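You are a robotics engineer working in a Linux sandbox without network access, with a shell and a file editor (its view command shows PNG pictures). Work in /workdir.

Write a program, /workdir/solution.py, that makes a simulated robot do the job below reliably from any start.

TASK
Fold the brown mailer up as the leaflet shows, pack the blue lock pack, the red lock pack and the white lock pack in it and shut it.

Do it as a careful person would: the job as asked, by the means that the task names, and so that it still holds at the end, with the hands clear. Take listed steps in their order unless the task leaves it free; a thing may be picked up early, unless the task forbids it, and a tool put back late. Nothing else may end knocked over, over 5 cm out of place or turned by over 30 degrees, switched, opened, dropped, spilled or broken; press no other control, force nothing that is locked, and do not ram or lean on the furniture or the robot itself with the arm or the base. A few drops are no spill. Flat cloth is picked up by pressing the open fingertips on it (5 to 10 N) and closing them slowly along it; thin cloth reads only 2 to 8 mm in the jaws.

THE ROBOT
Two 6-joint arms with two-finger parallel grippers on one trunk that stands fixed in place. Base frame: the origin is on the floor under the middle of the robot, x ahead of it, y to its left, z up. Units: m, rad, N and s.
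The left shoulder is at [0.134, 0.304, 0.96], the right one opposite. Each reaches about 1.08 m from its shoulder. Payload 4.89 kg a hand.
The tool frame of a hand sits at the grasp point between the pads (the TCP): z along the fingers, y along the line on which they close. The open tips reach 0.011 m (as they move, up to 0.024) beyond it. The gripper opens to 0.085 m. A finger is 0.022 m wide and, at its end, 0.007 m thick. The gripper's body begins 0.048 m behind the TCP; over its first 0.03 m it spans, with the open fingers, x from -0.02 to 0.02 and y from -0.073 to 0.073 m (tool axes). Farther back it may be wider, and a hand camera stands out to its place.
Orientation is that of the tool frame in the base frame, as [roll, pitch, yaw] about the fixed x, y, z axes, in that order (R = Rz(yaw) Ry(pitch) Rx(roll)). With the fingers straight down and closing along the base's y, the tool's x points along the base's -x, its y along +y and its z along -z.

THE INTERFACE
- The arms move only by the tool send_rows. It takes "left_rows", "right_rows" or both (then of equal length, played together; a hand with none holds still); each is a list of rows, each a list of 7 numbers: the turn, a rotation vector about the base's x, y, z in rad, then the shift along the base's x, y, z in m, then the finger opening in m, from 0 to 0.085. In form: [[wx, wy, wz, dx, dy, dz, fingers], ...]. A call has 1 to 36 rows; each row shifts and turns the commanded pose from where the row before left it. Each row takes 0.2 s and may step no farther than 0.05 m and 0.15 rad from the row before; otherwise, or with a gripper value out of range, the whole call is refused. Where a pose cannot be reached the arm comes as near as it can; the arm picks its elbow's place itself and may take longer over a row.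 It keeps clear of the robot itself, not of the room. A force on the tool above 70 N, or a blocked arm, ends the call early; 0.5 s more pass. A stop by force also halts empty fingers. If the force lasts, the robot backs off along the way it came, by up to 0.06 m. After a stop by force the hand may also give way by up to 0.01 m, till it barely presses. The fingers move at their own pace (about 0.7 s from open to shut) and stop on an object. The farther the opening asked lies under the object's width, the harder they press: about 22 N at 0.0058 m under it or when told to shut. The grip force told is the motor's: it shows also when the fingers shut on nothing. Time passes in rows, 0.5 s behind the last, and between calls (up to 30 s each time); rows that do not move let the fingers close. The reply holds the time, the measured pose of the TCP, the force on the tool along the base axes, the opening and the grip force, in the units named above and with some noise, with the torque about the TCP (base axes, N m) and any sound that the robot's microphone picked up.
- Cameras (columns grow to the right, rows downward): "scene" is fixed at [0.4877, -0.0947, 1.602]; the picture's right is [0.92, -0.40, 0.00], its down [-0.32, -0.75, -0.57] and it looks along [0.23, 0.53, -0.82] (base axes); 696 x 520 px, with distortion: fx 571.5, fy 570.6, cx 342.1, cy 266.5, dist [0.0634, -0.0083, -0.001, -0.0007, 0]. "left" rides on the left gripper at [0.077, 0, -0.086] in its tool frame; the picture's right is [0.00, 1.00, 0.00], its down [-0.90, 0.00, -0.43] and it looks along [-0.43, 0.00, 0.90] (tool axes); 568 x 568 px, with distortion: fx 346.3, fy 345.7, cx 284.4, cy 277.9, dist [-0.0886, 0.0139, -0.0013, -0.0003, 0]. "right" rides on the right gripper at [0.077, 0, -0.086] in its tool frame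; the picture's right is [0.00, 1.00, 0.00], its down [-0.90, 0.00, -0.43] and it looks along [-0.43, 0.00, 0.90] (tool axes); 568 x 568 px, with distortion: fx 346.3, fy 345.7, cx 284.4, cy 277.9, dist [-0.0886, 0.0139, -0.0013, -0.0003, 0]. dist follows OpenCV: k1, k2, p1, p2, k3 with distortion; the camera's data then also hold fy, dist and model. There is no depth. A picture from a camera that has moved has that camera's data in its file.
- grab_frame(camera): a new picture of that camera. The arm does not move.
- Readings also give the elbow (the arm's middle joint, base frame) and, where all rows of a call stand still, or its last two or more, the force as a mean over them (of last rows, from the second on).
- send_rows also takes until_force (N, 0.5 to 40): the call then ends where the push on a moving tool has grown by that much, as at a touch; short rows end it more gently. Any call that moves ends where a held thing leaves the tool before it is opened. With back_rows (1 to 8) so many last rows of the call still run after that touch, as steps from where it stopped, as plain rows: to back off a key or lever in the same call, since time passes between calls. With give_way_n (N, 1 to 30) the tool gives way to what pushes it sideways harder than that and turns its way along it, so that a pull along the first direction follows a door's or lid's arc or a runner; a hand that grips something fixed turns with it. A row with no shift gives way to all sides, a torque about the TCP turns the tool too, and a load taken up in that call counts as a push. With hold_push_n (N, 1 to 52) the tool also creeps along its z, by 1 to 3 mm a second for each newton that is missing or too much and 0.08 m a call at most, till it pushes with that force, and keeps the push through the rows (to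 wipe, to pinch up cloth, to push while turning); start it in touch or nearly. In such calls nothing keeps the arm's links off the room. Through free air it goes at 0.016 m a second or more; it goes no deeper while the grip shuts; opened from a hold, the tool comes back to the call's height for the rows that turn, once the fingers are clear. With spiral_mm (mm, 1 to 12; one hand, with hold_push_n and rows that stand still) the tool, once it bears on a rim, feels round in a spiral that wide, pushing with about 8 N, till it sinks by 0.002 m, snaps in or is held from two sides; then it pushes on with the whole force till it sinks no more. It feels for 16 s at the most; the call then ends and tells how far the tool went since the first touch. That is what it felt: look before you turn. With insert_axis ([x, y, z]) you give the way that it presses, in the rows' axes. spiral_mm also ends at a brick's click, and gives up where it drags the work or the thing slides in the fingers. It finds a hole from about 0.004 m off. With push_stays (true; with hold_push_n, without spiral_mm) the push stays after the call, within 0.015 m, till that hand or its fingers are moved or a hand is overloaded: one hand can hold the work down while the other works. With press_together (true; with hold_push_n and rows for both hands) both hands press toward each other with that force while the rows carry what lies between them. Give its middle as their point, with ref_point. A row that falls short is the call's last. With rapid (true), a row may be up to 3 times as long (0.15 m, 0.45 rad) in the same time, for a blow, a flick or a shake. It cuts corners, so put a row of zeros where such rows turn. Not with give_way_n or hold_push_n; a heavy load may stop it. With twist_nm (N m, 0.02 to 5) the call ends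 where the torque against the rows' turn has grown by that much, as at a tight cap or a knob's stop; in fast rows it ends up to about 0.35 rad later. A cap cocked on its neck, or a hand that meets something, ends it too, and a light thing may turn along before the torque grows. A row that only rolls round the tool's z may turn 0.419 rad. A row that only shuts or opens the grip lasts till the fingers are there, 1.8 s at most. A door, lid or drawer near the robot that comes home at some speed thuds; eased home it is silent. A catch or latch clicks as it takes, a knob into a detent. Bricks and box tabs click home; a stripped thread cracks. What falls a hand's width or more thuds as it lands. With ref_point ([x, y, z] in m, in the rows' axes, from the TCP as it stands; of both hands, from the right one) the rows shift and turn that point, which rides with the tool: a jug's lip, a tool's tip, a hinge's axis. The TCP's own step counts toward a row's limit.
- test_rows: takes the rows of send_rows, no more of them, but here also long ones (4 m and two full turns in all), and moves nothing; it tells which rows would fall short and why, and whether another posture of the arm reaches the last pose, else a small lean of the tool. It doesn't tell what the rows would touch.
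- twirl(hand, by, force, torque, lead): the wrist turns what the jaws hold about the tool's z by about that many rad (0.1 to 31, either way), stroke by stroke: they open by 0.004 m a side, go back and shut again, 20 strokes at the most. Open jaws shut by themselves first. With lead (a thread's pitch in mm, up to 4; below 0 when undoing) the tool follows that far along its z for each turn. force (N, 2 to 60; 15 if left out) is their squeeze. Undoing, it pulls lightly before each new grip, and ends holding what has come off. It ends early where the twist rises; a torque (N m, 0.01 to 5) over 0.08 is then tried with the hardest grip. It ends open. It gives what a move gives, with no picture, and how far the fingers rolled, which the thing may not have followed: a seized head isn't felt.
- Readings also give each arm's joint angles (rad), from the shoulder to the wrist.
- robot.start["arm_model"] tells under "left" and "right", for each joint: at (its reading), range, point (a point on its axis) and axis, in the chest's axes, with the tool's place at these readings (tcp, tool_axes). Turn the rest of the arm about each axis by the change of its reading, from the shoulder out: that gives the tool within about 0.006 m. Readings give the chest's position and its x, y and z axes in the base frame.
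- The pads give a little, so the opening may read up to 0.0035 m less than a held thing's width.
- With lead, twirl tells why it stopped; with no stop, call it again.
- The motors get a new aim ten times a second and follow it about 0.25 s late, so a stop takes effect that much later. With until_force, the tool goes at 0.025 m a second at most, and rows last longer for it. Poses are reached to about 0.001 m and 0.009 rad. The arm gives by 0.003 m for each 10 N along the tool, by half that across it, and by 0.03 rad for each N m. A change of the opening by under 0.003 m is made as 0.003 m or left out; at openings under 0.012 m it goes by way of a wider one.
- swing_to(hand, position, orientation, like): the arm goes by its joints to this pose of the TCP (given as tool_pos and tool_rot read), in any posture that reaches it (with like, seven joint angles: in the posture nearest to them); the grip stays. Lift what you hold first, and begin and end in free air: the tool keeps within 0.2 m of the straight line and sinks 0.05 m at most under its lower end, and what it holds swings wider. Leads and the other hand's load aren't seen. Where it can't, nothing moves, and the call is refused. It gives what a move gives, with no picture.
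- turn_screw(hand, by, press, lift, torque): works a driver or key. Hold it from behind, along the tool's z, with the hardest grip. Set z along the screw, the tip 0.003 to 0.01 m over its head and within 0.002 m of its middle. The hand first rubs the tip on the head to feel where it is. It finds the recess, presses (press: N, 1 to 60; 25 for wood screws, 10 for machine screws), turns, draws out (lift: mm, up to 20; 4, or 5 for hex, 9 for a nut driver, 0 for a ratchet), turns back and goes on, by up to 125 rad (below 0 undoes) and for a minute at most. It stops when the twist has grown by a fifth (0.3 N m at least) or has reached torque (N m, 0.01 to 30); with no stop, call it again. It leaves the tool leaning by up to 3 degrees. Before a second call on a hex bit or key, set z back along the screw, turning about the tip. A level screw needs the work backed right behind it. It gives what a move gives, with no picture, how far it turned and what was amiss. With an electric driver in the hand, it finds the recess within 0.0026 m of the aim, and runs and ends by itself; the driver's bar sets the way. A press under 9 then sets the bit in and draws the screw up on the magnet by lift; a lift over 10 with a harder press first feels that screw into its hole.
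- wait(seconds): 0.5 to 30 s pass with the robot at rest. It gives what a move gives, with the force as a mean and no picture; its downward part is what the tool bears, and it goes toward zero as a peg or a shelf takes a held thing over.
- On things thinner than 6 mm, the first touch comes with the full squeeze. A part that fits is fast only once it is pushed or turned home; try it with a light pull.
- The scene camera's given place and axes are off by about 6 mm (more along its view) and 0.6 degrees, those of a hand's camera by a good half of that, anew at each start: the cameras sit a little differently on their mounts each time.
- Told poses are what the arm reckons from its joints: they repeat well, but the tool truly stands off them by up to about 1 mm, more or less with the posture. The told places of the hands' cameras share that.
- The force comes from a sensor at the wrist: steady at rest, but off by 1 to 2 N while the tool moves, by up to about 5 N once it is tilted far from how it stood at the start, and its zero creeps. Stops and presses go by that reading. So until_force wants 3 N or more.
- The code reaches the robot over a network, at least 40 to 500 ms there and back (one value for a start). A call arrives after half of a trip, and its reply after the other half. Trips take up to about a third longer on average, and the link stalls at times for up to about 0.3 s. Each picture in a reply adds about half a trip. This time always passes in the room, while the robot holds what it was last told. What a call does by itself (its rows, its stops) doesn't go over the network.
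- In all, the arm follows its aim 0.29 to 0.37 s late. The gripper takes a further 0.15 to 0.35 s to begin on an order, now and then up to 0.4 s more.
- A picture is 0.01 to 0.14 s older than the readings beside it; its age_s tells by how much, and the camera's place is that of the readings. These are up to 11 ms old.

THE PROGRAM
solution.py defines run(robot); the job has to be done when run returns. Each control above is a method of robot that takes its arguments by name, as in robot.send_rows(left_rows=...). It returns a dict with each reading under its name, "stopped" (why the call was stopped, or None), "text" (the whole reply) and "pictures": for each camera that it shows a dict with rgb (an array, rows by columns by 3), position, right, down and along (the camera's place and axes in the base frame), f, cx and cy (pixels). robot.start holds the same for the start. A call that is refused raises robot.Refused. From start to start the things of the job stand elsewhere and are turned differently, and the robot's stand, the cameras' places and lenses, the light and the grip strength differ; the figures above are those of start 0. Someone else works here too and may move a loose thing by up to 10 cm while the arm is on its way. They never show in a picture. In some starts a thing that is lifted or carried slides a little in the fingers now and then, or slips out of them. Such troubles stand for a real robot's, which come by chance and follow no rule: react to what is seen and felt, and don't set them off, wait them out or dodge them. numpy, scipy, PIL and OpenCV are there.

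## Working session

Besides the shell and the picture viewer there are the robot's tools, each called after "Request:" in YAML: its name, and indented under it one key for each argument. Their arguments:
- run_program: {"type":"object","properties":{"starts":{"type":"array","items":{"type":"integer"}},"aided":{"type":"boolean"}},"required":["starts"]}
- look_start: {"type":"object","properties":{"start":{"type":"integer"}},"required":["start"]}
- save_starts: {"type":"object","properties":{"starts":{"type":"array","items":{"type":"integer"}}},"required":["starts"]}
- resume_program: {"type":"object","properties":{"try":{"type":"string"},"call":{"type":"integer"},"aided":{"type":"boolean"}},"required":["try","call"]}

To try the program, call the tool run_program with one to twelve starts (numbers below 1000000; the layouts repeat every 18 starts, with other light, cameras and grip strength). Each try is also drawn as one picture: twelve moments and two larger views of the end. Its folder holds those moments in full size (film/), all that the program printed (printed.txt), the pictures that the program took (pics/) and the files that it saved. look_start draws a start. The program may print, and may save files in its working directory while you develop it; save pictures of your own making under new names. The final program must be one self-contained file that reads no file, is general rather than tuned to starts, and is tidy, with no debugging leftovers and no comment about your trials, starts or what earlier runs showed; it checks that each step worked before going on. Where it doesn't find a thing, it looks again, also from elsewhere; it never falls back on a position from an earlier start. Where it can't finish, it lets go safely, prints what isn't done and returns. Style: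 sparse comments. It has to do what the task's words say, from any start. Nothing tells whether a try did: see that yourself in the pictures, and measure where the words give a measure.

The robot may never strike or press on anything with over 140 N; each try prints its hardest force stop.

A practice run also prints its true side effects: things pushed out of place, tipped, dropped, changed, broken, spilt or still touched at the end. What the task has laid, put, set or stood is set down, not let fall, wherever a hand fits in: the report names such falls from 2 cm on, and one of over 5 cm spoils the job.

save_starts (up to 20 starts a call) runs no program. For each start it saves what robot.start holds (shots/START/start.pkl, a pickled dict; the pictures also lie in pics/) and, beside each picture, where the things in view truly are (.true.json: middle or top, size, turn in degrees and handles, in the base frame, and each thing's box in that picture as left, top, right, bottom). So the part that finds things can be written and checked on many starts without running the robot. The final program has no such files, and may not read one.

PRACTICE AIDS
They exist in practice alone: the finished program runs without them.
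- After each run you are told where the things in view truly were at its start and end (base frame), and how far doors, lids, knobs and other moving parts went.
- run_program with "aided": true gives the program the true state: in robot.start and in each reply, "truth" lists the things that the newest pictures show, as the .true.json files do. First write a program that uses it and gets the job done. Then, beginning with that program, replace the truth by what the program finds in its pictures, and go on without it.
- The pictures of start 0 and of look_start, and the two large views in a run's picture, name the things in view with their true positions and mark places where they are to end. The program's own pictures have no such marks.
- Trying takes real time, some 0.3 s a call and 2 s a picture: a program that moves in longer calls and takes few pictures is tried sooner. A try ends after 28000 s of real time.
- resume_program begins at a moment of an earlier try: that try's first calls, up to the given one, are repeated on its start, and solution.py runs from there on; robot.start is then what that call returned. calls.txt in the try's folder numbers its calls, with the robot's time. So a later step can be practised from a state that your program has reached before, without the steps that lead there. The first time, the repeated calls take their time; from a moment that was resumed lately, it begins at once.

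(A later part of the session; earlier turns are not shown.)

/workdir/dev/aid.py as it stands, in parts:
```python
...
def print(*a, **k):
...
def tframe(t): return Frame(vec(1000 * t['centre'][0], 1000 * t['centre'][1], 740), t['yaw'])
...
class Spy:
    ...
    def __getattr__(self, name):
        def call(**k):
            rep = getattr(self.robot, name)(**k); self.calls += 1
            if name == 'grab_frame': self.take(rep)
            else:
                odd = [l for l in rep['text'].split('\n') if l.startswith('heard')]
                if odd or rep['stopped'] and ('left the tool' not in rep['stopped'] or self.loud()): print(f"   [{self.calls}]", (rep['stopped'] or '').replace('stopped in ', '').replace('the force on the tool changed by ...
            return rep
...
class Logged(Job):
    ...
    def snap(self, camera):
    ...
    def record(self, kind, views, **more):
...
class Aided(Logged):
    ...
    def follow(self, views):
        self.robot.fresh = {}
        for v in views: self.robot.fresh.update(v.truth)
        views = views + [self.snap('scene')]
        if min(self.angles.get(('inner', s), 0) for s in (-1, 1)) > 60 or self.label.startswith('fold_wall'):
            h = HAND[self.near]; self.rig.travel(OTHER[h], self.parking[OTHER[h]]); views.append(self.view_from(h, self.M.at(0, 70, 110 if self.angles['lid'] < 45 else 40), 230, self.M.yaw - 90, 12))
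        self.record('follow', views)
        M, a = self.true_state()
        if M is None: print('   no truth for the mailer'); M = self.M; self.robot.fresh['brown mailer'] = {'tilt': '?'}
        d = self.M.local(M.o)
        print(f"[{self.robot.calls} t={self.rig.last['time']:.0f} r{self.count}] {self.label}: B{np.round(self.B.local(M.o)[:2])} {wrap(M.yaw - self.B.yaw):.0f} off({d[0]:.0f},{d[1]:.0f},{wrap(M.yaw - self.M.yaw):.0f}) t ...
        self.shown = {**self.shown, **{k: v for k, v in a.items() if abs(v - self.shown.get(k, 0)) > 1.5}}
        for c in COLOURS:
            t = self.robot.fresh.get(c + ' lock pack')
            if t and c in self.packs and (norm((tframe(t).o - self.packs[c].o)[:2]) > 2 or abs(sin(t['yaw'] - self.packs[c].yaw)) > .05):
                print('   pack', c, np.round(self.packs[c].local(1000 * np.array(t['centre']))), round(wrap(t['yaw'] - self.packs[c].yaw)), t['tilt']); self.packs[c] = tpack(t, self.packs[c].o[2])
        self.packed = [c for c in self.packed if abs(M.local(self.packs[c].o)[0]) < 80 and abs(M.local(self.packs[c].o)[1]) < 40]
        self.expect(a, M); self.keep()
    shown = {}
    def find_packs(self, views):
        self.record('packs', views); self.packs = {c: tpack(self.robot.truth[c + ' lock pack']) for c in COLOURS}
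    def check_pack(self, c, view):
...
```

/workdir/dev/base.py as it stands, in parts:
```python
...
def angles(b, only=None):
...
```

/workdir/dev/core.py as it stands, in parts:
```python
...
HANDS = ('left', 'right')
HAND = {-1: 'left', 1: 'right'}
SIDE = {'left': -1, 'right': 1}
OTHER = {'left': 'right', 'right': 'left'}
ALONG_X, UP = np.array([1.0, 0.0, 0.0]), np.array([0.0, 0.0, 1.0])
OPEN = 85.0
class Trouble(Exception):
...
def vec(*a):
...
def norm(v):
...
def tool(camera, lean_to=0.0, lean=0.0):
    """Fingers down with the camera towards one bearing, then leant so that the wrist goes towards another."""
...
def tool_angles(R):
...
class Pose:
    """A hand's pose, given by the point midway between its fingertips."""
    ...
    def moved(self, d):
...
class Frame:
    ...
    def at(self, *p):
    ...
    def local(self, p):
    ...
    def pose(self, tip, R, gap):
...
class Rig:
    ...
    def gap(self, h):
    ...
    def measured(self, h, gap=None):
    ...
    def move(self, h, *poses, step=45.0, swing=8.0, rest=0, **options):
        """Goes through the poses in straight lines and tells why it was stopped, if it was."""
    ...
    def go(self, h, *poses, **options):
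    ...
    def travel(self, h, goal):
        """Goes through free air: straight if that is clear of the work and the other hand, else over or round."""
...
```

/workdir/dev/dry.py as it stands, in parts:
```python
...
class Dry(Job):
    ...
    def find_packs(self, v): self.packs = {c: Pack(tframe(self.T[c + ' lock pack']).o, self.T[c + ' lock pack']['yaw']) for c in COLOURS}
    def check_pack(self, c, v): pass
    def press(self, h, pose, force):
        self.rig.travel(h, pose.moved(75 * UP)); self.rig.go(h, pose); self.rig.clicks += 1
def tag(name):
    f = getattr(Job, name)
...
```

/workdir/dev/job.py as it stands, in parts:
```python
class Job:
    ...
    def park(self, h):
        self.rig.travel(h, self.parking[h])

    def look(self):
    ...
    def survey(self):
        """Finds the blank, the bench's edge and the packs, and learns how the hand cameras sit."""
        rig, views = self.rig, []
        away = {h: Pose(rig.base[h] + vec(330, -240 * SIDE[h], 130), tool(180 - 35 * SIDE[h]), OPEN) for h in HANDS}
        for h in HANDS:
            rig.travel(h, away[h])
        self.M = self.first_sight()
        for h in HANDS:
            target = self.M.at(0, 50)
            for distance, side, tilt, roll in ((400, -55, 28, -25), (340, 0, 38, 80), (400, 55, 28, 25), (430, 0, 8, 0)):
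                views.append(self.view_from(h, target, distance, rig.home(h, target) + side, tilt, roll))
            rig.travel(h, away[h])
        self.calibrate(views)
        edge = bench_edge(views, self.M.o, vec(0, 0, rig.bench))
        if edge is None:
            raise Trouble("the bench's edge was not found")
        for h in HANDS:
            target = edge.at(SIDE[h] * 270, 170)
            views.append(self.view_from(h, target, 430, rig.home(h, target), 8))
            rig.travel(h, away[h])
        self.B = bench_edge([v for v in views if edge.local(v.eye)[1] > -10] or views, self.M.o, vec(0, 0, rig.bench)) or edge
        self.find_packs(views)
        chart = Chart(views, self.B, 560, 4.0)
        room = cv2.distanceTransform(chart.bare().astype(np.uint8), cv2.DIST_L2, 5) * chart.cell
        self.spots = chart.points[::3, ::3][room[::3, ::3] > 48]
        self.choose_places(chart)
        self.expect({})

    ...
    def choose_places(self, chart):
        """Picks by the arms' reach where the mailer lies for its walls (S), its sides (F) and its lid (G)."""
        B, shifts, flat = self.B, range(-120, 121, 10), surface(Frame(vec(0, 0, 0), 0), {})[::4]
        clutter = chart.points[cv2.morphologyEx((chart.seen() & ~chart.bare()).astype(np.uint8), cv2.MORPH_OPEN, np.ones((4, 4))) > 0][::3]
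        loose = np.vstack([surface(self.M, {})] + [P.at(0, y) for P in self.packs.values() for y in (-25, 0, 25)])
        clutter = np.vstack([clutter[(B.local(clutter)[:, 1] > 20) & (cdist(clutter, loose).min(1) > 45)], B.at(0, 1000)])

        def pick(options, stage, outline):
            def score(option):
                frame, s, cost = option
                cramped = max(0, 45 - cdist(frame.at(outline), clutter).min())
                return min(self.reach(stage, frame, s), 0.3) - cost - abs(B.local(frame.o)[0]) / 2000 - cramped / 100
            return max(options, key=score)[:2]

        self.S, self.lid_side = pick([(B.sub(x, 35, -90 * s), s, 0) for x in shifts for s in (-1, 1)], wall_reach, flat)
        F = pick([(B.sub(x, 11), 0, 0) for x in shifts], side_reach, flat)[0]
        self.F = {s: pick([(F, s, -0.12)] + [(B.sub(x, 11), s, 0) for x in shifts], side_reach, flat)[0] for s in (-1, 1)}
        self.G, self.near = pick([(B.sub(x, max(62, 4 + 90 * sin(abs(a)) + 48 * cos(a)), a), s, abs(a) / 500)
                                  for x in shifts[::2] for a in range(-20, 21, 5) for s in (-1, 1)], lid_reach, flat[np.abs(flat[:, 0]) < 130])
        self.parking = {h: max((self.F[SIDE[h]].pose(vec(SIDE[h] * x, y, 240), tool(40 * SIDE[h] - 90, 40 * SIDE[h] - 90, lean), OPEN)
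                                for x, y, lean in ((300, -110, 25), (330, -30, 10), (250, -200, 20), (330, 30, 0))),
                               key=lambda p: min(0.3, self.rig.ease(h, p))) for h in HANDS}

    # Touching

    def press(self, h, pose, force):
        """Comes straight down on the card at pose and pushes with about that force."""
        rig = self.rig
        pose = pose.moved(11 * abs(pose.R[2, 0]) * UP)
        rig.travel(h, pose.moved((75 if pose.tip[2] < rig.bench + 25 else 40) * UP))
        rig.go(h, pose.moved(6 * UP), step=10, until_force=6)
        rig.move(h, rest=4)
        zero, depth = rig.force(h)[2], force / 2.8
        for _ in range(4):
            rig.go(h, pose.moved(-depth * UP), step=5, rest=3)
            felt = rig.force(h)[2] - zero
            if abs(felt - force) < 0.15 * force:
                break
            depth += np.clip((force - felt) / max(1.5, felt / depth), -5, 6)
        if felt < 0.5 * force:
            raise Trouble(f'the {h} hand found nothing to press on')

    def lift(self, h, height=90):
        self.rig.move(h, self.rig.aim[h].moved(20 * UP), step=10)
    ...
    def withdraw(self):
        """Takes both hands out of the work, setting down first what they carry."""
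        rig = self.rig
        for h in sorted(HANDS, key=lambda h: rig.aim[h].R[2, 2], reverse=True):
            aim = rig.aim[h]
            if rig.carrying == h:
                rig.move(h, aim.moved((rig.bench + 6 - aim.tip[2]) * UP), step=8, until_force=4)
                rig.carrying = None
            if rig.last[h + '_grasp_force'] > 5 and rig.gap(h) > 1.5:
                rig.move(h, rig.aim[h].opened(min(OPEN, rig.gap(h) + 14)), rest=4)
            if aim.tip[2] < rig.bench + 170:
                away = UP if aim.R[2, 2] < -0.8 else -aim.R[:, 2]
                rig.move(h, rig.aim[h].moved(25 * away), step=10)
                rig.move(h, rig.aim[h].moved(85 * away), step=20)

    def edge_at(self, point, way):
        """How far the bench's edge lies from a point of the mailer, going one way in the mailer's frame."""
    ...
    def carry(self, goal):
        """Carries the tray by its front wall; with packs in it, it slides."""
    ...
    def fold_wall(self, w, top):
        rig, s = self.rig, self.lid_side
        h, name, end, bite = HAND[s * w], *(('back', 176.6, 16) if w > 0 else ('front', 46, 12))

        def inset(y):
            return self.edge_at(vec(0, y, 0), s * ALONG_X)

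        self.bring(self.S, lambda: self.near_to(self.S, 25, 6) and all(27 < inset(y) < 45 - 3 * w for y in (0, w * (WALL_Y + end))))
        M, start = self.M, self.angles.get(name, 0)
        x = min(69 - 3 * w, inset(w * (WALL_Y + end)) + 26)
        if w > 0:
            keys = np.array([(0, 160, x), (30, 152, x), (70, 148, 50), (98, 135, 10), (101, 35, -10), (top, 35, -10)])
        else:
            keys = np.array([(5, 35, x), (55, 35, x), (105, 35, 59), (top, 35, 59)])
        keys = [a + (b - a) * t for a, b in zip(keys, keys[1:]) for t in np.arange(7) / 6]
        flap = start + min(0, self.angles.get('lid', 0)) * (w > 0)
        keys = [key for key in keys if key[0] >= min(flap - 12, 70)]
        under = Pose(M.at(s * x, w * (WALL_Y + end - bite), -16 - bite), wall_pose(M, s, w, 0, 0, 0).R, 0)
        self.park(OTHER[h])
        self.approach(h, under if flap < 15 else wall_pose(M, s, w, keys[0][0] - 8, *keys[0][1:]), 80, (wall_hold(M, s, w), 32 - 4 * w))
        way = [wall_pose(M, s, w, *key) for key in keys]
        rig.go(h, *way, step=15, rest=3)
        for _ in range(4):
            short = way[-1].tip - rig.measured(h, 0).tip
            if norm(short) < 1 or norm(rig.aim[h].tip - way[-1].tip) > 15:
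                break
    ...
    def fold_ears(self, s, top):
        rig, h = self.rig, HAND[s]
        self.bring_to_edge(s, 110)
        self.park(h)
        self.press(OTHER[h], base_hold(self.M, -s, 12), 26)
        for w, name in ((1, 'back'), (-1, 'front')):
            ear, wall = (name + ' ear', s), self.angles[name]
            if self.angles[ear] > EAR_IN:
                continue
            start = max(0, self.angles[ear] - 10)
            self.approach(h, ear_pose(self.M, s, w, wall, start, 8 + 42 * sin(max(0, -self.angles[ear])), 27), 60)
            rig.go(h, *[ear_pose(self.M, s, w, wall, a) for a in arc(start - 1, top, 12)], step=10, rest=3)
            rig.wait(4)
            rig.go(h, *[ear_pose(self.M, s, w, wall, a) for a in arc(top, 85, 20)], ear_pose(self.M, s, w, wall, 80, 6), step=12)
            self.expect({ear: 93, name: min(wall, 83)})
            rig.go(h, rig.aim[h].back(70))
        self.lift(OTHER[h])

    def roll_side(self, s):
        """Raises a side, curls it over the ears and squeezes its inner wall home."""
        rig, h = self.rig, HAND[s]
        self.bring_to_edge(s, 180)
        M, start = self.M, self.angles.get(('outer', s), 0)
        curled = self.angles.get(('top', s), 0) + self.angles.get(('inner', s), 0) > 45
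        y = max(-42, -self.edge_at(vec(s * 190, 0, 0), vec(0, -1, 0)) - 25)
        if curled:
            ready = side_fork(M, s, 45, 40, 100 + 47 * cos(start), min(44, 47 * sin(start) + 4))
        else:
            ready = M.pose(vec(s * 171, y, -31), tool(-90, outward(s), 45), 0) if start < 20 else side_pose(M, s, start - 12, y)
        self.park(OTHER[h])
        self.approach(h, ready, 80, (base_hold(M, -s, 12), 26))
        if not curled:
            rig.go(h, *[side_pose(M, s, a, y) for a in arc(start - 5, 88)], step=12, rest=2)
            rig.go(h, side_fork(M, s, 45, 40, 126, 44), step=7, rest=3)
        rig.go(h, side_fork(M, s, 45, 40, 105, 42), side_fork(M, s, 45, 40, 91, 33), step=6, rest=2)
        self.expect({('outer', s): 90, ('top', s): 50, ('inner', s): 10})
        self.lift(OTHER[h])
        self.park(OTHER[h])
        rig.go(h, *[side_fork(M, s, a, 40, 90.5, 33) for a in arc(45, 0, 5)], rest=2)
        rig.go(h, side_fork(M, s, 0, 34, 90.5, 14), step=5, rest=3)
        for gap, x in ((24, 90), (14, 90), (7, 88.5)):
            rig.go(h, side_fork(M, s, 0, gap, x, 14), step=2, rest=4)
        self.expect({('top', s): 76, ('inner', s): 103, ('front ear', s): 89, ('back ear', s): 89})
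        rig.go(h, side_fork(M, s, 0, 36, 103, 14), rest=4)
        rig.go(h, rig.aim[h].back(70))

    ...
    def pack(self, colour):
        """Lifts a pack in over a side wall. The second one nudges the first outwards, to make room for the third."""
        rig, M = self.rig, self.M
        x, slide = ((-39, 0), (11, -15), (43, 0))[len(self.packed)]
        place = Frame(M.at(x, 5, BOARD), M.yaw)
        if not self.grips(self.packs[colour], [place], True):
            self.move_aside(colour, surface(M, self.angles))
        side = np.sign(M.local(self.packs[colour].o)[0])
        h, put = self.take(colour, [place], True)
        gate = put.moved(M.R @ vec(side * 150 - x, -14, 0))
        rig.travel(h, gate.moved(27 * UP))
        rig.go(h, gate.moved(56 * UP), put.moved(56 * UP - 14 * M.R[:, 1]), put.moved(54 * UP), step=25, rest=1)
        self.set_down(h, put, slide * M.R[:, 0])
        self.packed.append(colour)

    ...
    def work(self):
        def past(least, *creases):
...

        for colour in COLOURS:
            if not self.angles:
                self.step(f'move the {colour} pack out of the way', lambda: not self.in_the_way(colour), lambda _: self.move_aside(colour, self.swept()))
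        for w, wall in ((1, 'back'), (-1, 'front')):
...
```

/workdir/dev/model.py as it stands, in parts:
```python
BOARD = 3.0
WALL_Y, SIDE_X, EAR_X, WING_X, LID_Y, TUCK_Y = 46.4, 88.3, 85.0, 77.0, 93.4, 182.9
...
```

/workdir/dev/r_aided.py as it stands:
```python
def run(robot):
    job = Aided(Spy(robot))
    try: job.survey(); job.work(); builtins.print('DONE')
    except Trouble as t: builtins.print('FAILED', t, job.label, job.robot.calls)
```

```bash
cd /workdir/dev; python3 - <<'E'
s=open('job.py').read()
def rep(a,b):
    global s
    assert s.count(a)==1,(s.count(a),a)
    s=s.replace(a,b)
rep("""        self.rig.travel(h, self.parking[h])
""","""        self.rig.travel(h, Pose(self.rig.base[h] + vec(330, -240 * SIDE[h], 130), tool(180 - 35 * SIDE[h]), OPEN))
""")
rep("""        away = {h: Pose(rig.base[h] + vec(330, -240 * SIDE[h], 130), tool(180 - 35 * SIDE[h]), OPEN) for h in HANDS}
        for h in HANDS:
            rig.travel(h, away[h])
""","""        for h in HANDS:
            self.park(h)
""")
s=s.replace("            rig.travel(h, away[h])\n","            self.park(h)\n")
i=s.index("        self.parking = {h:"); j=s.index("\n    # Touching")
s=s[:i]+s[j:]
rep("h, name, end, bite = HAND[s * w], *(('back', 176.6, 16) if w > 0 else ('front', 46, 12))","h, name, end = HAND[s * w], *(('back', 223) if w > 0 else ('front', -92.5))")
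rep("for y in (0, w * (WALL_Y + end))))","for y in (0, end)))")
rep("inset(w * (WALL_Y + end)) + 26","inset(end) + 26")
rep("M.at(s * x, w * (WALL_Y + end - bite), -16 - bite)","M.at(s * x, end - 3 * w, -34 - w)")
rep("M.pose(vec(s * 171, y, -31)","M.pose(vec(s * 183, y, -33)")
rep("            if not self.angles:\n","            if self.angles.get('back', 0) < 30:\n")
rep("((-39, 0), (11, -15), (43, 0))","((-39, 0), (11, -13.5), (43, 0))")
rep("M.at(x, 5, BOARD)","M.at(x, 4, BOARD)")
rep("""            if rig.carrying == h:
                rig.move(h, aim.moved((rig.bench + 6 - aim.tip[2]) * UP), step=8, until_force=4)
                rig.carrying = None
""","""            if rig.carrying == h and rig.gap(h) > aim.gap + 2:
                rig.move(h, aim.moved((rig.bench + 6 - aim.tip[2]) * UP), step=8, until_force=4)
""")
rep("""                rig.move(h, rig.aim[h].moved(85 * away), step=20)
""","""                rig.move(h, rig.aim[h].moved(85 * away), step=20)
        rig.carrying = None
""")
rep("""            raise Trouble(f'the {h} hand found nothing to press on')
""","""            raise Trouble(f'the {h} hand found nothing to press on')
        self.confirm()
""")
rep("""        rig.go(h, gate.moved(56 * UP), put.moved(56 * UP - 14 * M.R[:, 1]), put.moved(54 * UP), step=25, rest=1)
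""","""        put = put.moved(-self.slide_in_fingers(colour, h) * M.R[:, 1])
        rig.go(h, gate.moved(56 * UP), put.moved(56 * UP - 14 * M.R[:, 1]), put.moved(54 * UP), step=25, rest=1)
        self.slide_in_fingers(colour, h)
""")
open('job.py','w').write(s)
s=open('aid.py').read()
rep("self.rig.travel(OTHER[h], self.parking[OTHER[h]]);","self.park(OTHER[h]);")
rep("""    def find_packs(self, views):
""","""    def confirm(self):
        views = [self.snap(h) for h in HANDS]; self.record('confirm', views)
        T = {**views[0].truth, **views[1].truth}
        if 'brown mailer' in T and norm(tframe(T['brown mailer']).o - self.M.o) > 5: print('   MAILER MOVED', np.round(self.M.local(tframe(T['brown mailer']).o)), self.robot.calls)
    def slide_in_fingers(self, c, h):
        v = self.snap(h); self.record('held', [v], colour=c); t = v.truth.get(c + ' lock pack'); p = self.rig.measured(h, 34)
        if t: print('   held', np.round((1000 * np.array(t['centre']) - p.tip) @ self.M.R, 1), t['tilt'], 'lean', round(tool_angles(p.R)[2]))
        return 0
    def find_packs(self, views):
""")
rep("""                if odd or rep['stopped'] and""","""                odd += [l[:170] for l in rep['text'].split('\\n') if 'out of reach' in l]
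                if odd or rep['stopped'] and""")
open('aid.py','w').write(s)
s=open('dry.py').read()
rep("    def check_pack(self, c, v): pass\n","    def check_pack(self, c, v): pass\n    def confirm(self): pass\n    def slide_in_fingers(self, c, h): return 0\n")
open('dry.py','w').write(s)
E
(python3 dry.py 0 1 6 11 > /tmp/d1.txt 2>&1 &  python3 dry.py 13 14 16 12 > /tmp/d2.txt 2>&1; wait); cat /tmp/d1.txt /tmp/d2.txt | sed 's/roll_side[^ ]*//g' | cut -c1-300; ./mk.sh core.py model.py see.py poses.py job.py aid.py r_aided.py
```

```text
0 t=796  [-376, -376, -346, -346, -356] 0 -1 -1 [] fold_wall-1:0.77/15/low3   shut:0.42/-4
1 t=883  [-425, -425, -335, -445, -405] 15 -1 1 ['move_asidere', 'move_asidebl'] fold_wall-1:0.32/15/low3   shut:0.27/-4
6 t=767  [356, 356, 346, 346, 356] 0 1 1 [] fold_wall-1:0.74/15/low3   shut:0.42/-4
11 t=876  [-356, -366, -286, -446, -356] 10 -1 1 ['move_asidebl', 'move_asidere'] fold_wall-1:0.26/15/low3   shut:0.31/-4
13 t=860  [-402, -402, -302, -442, -402] 15 -1 1 ['move_asidere', 'move_asidebl'] fold_wall-1:0.30/15/low3   packbl:0.05/624 shut:0.28/-4
14 t=913  [-413, -413, -303, -443, -413] 15 -1 1 ['move_asidebl', 'move_asidere'] fold_wall-1:0.34/15/low3   shut:0.25/-4
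16 t=824  [356, 356, 346, 346, 356] 0 1 1 ['move_asidewh'] fold_wall-1:0.74/15/low3   shut:0.42/-4
12 t=829  [-315, -315, -315, -315, -315] 0 -1 -1 ['move_asidere'] fold_wall-1:0.70/15/low3   shut:0.44/-4
```

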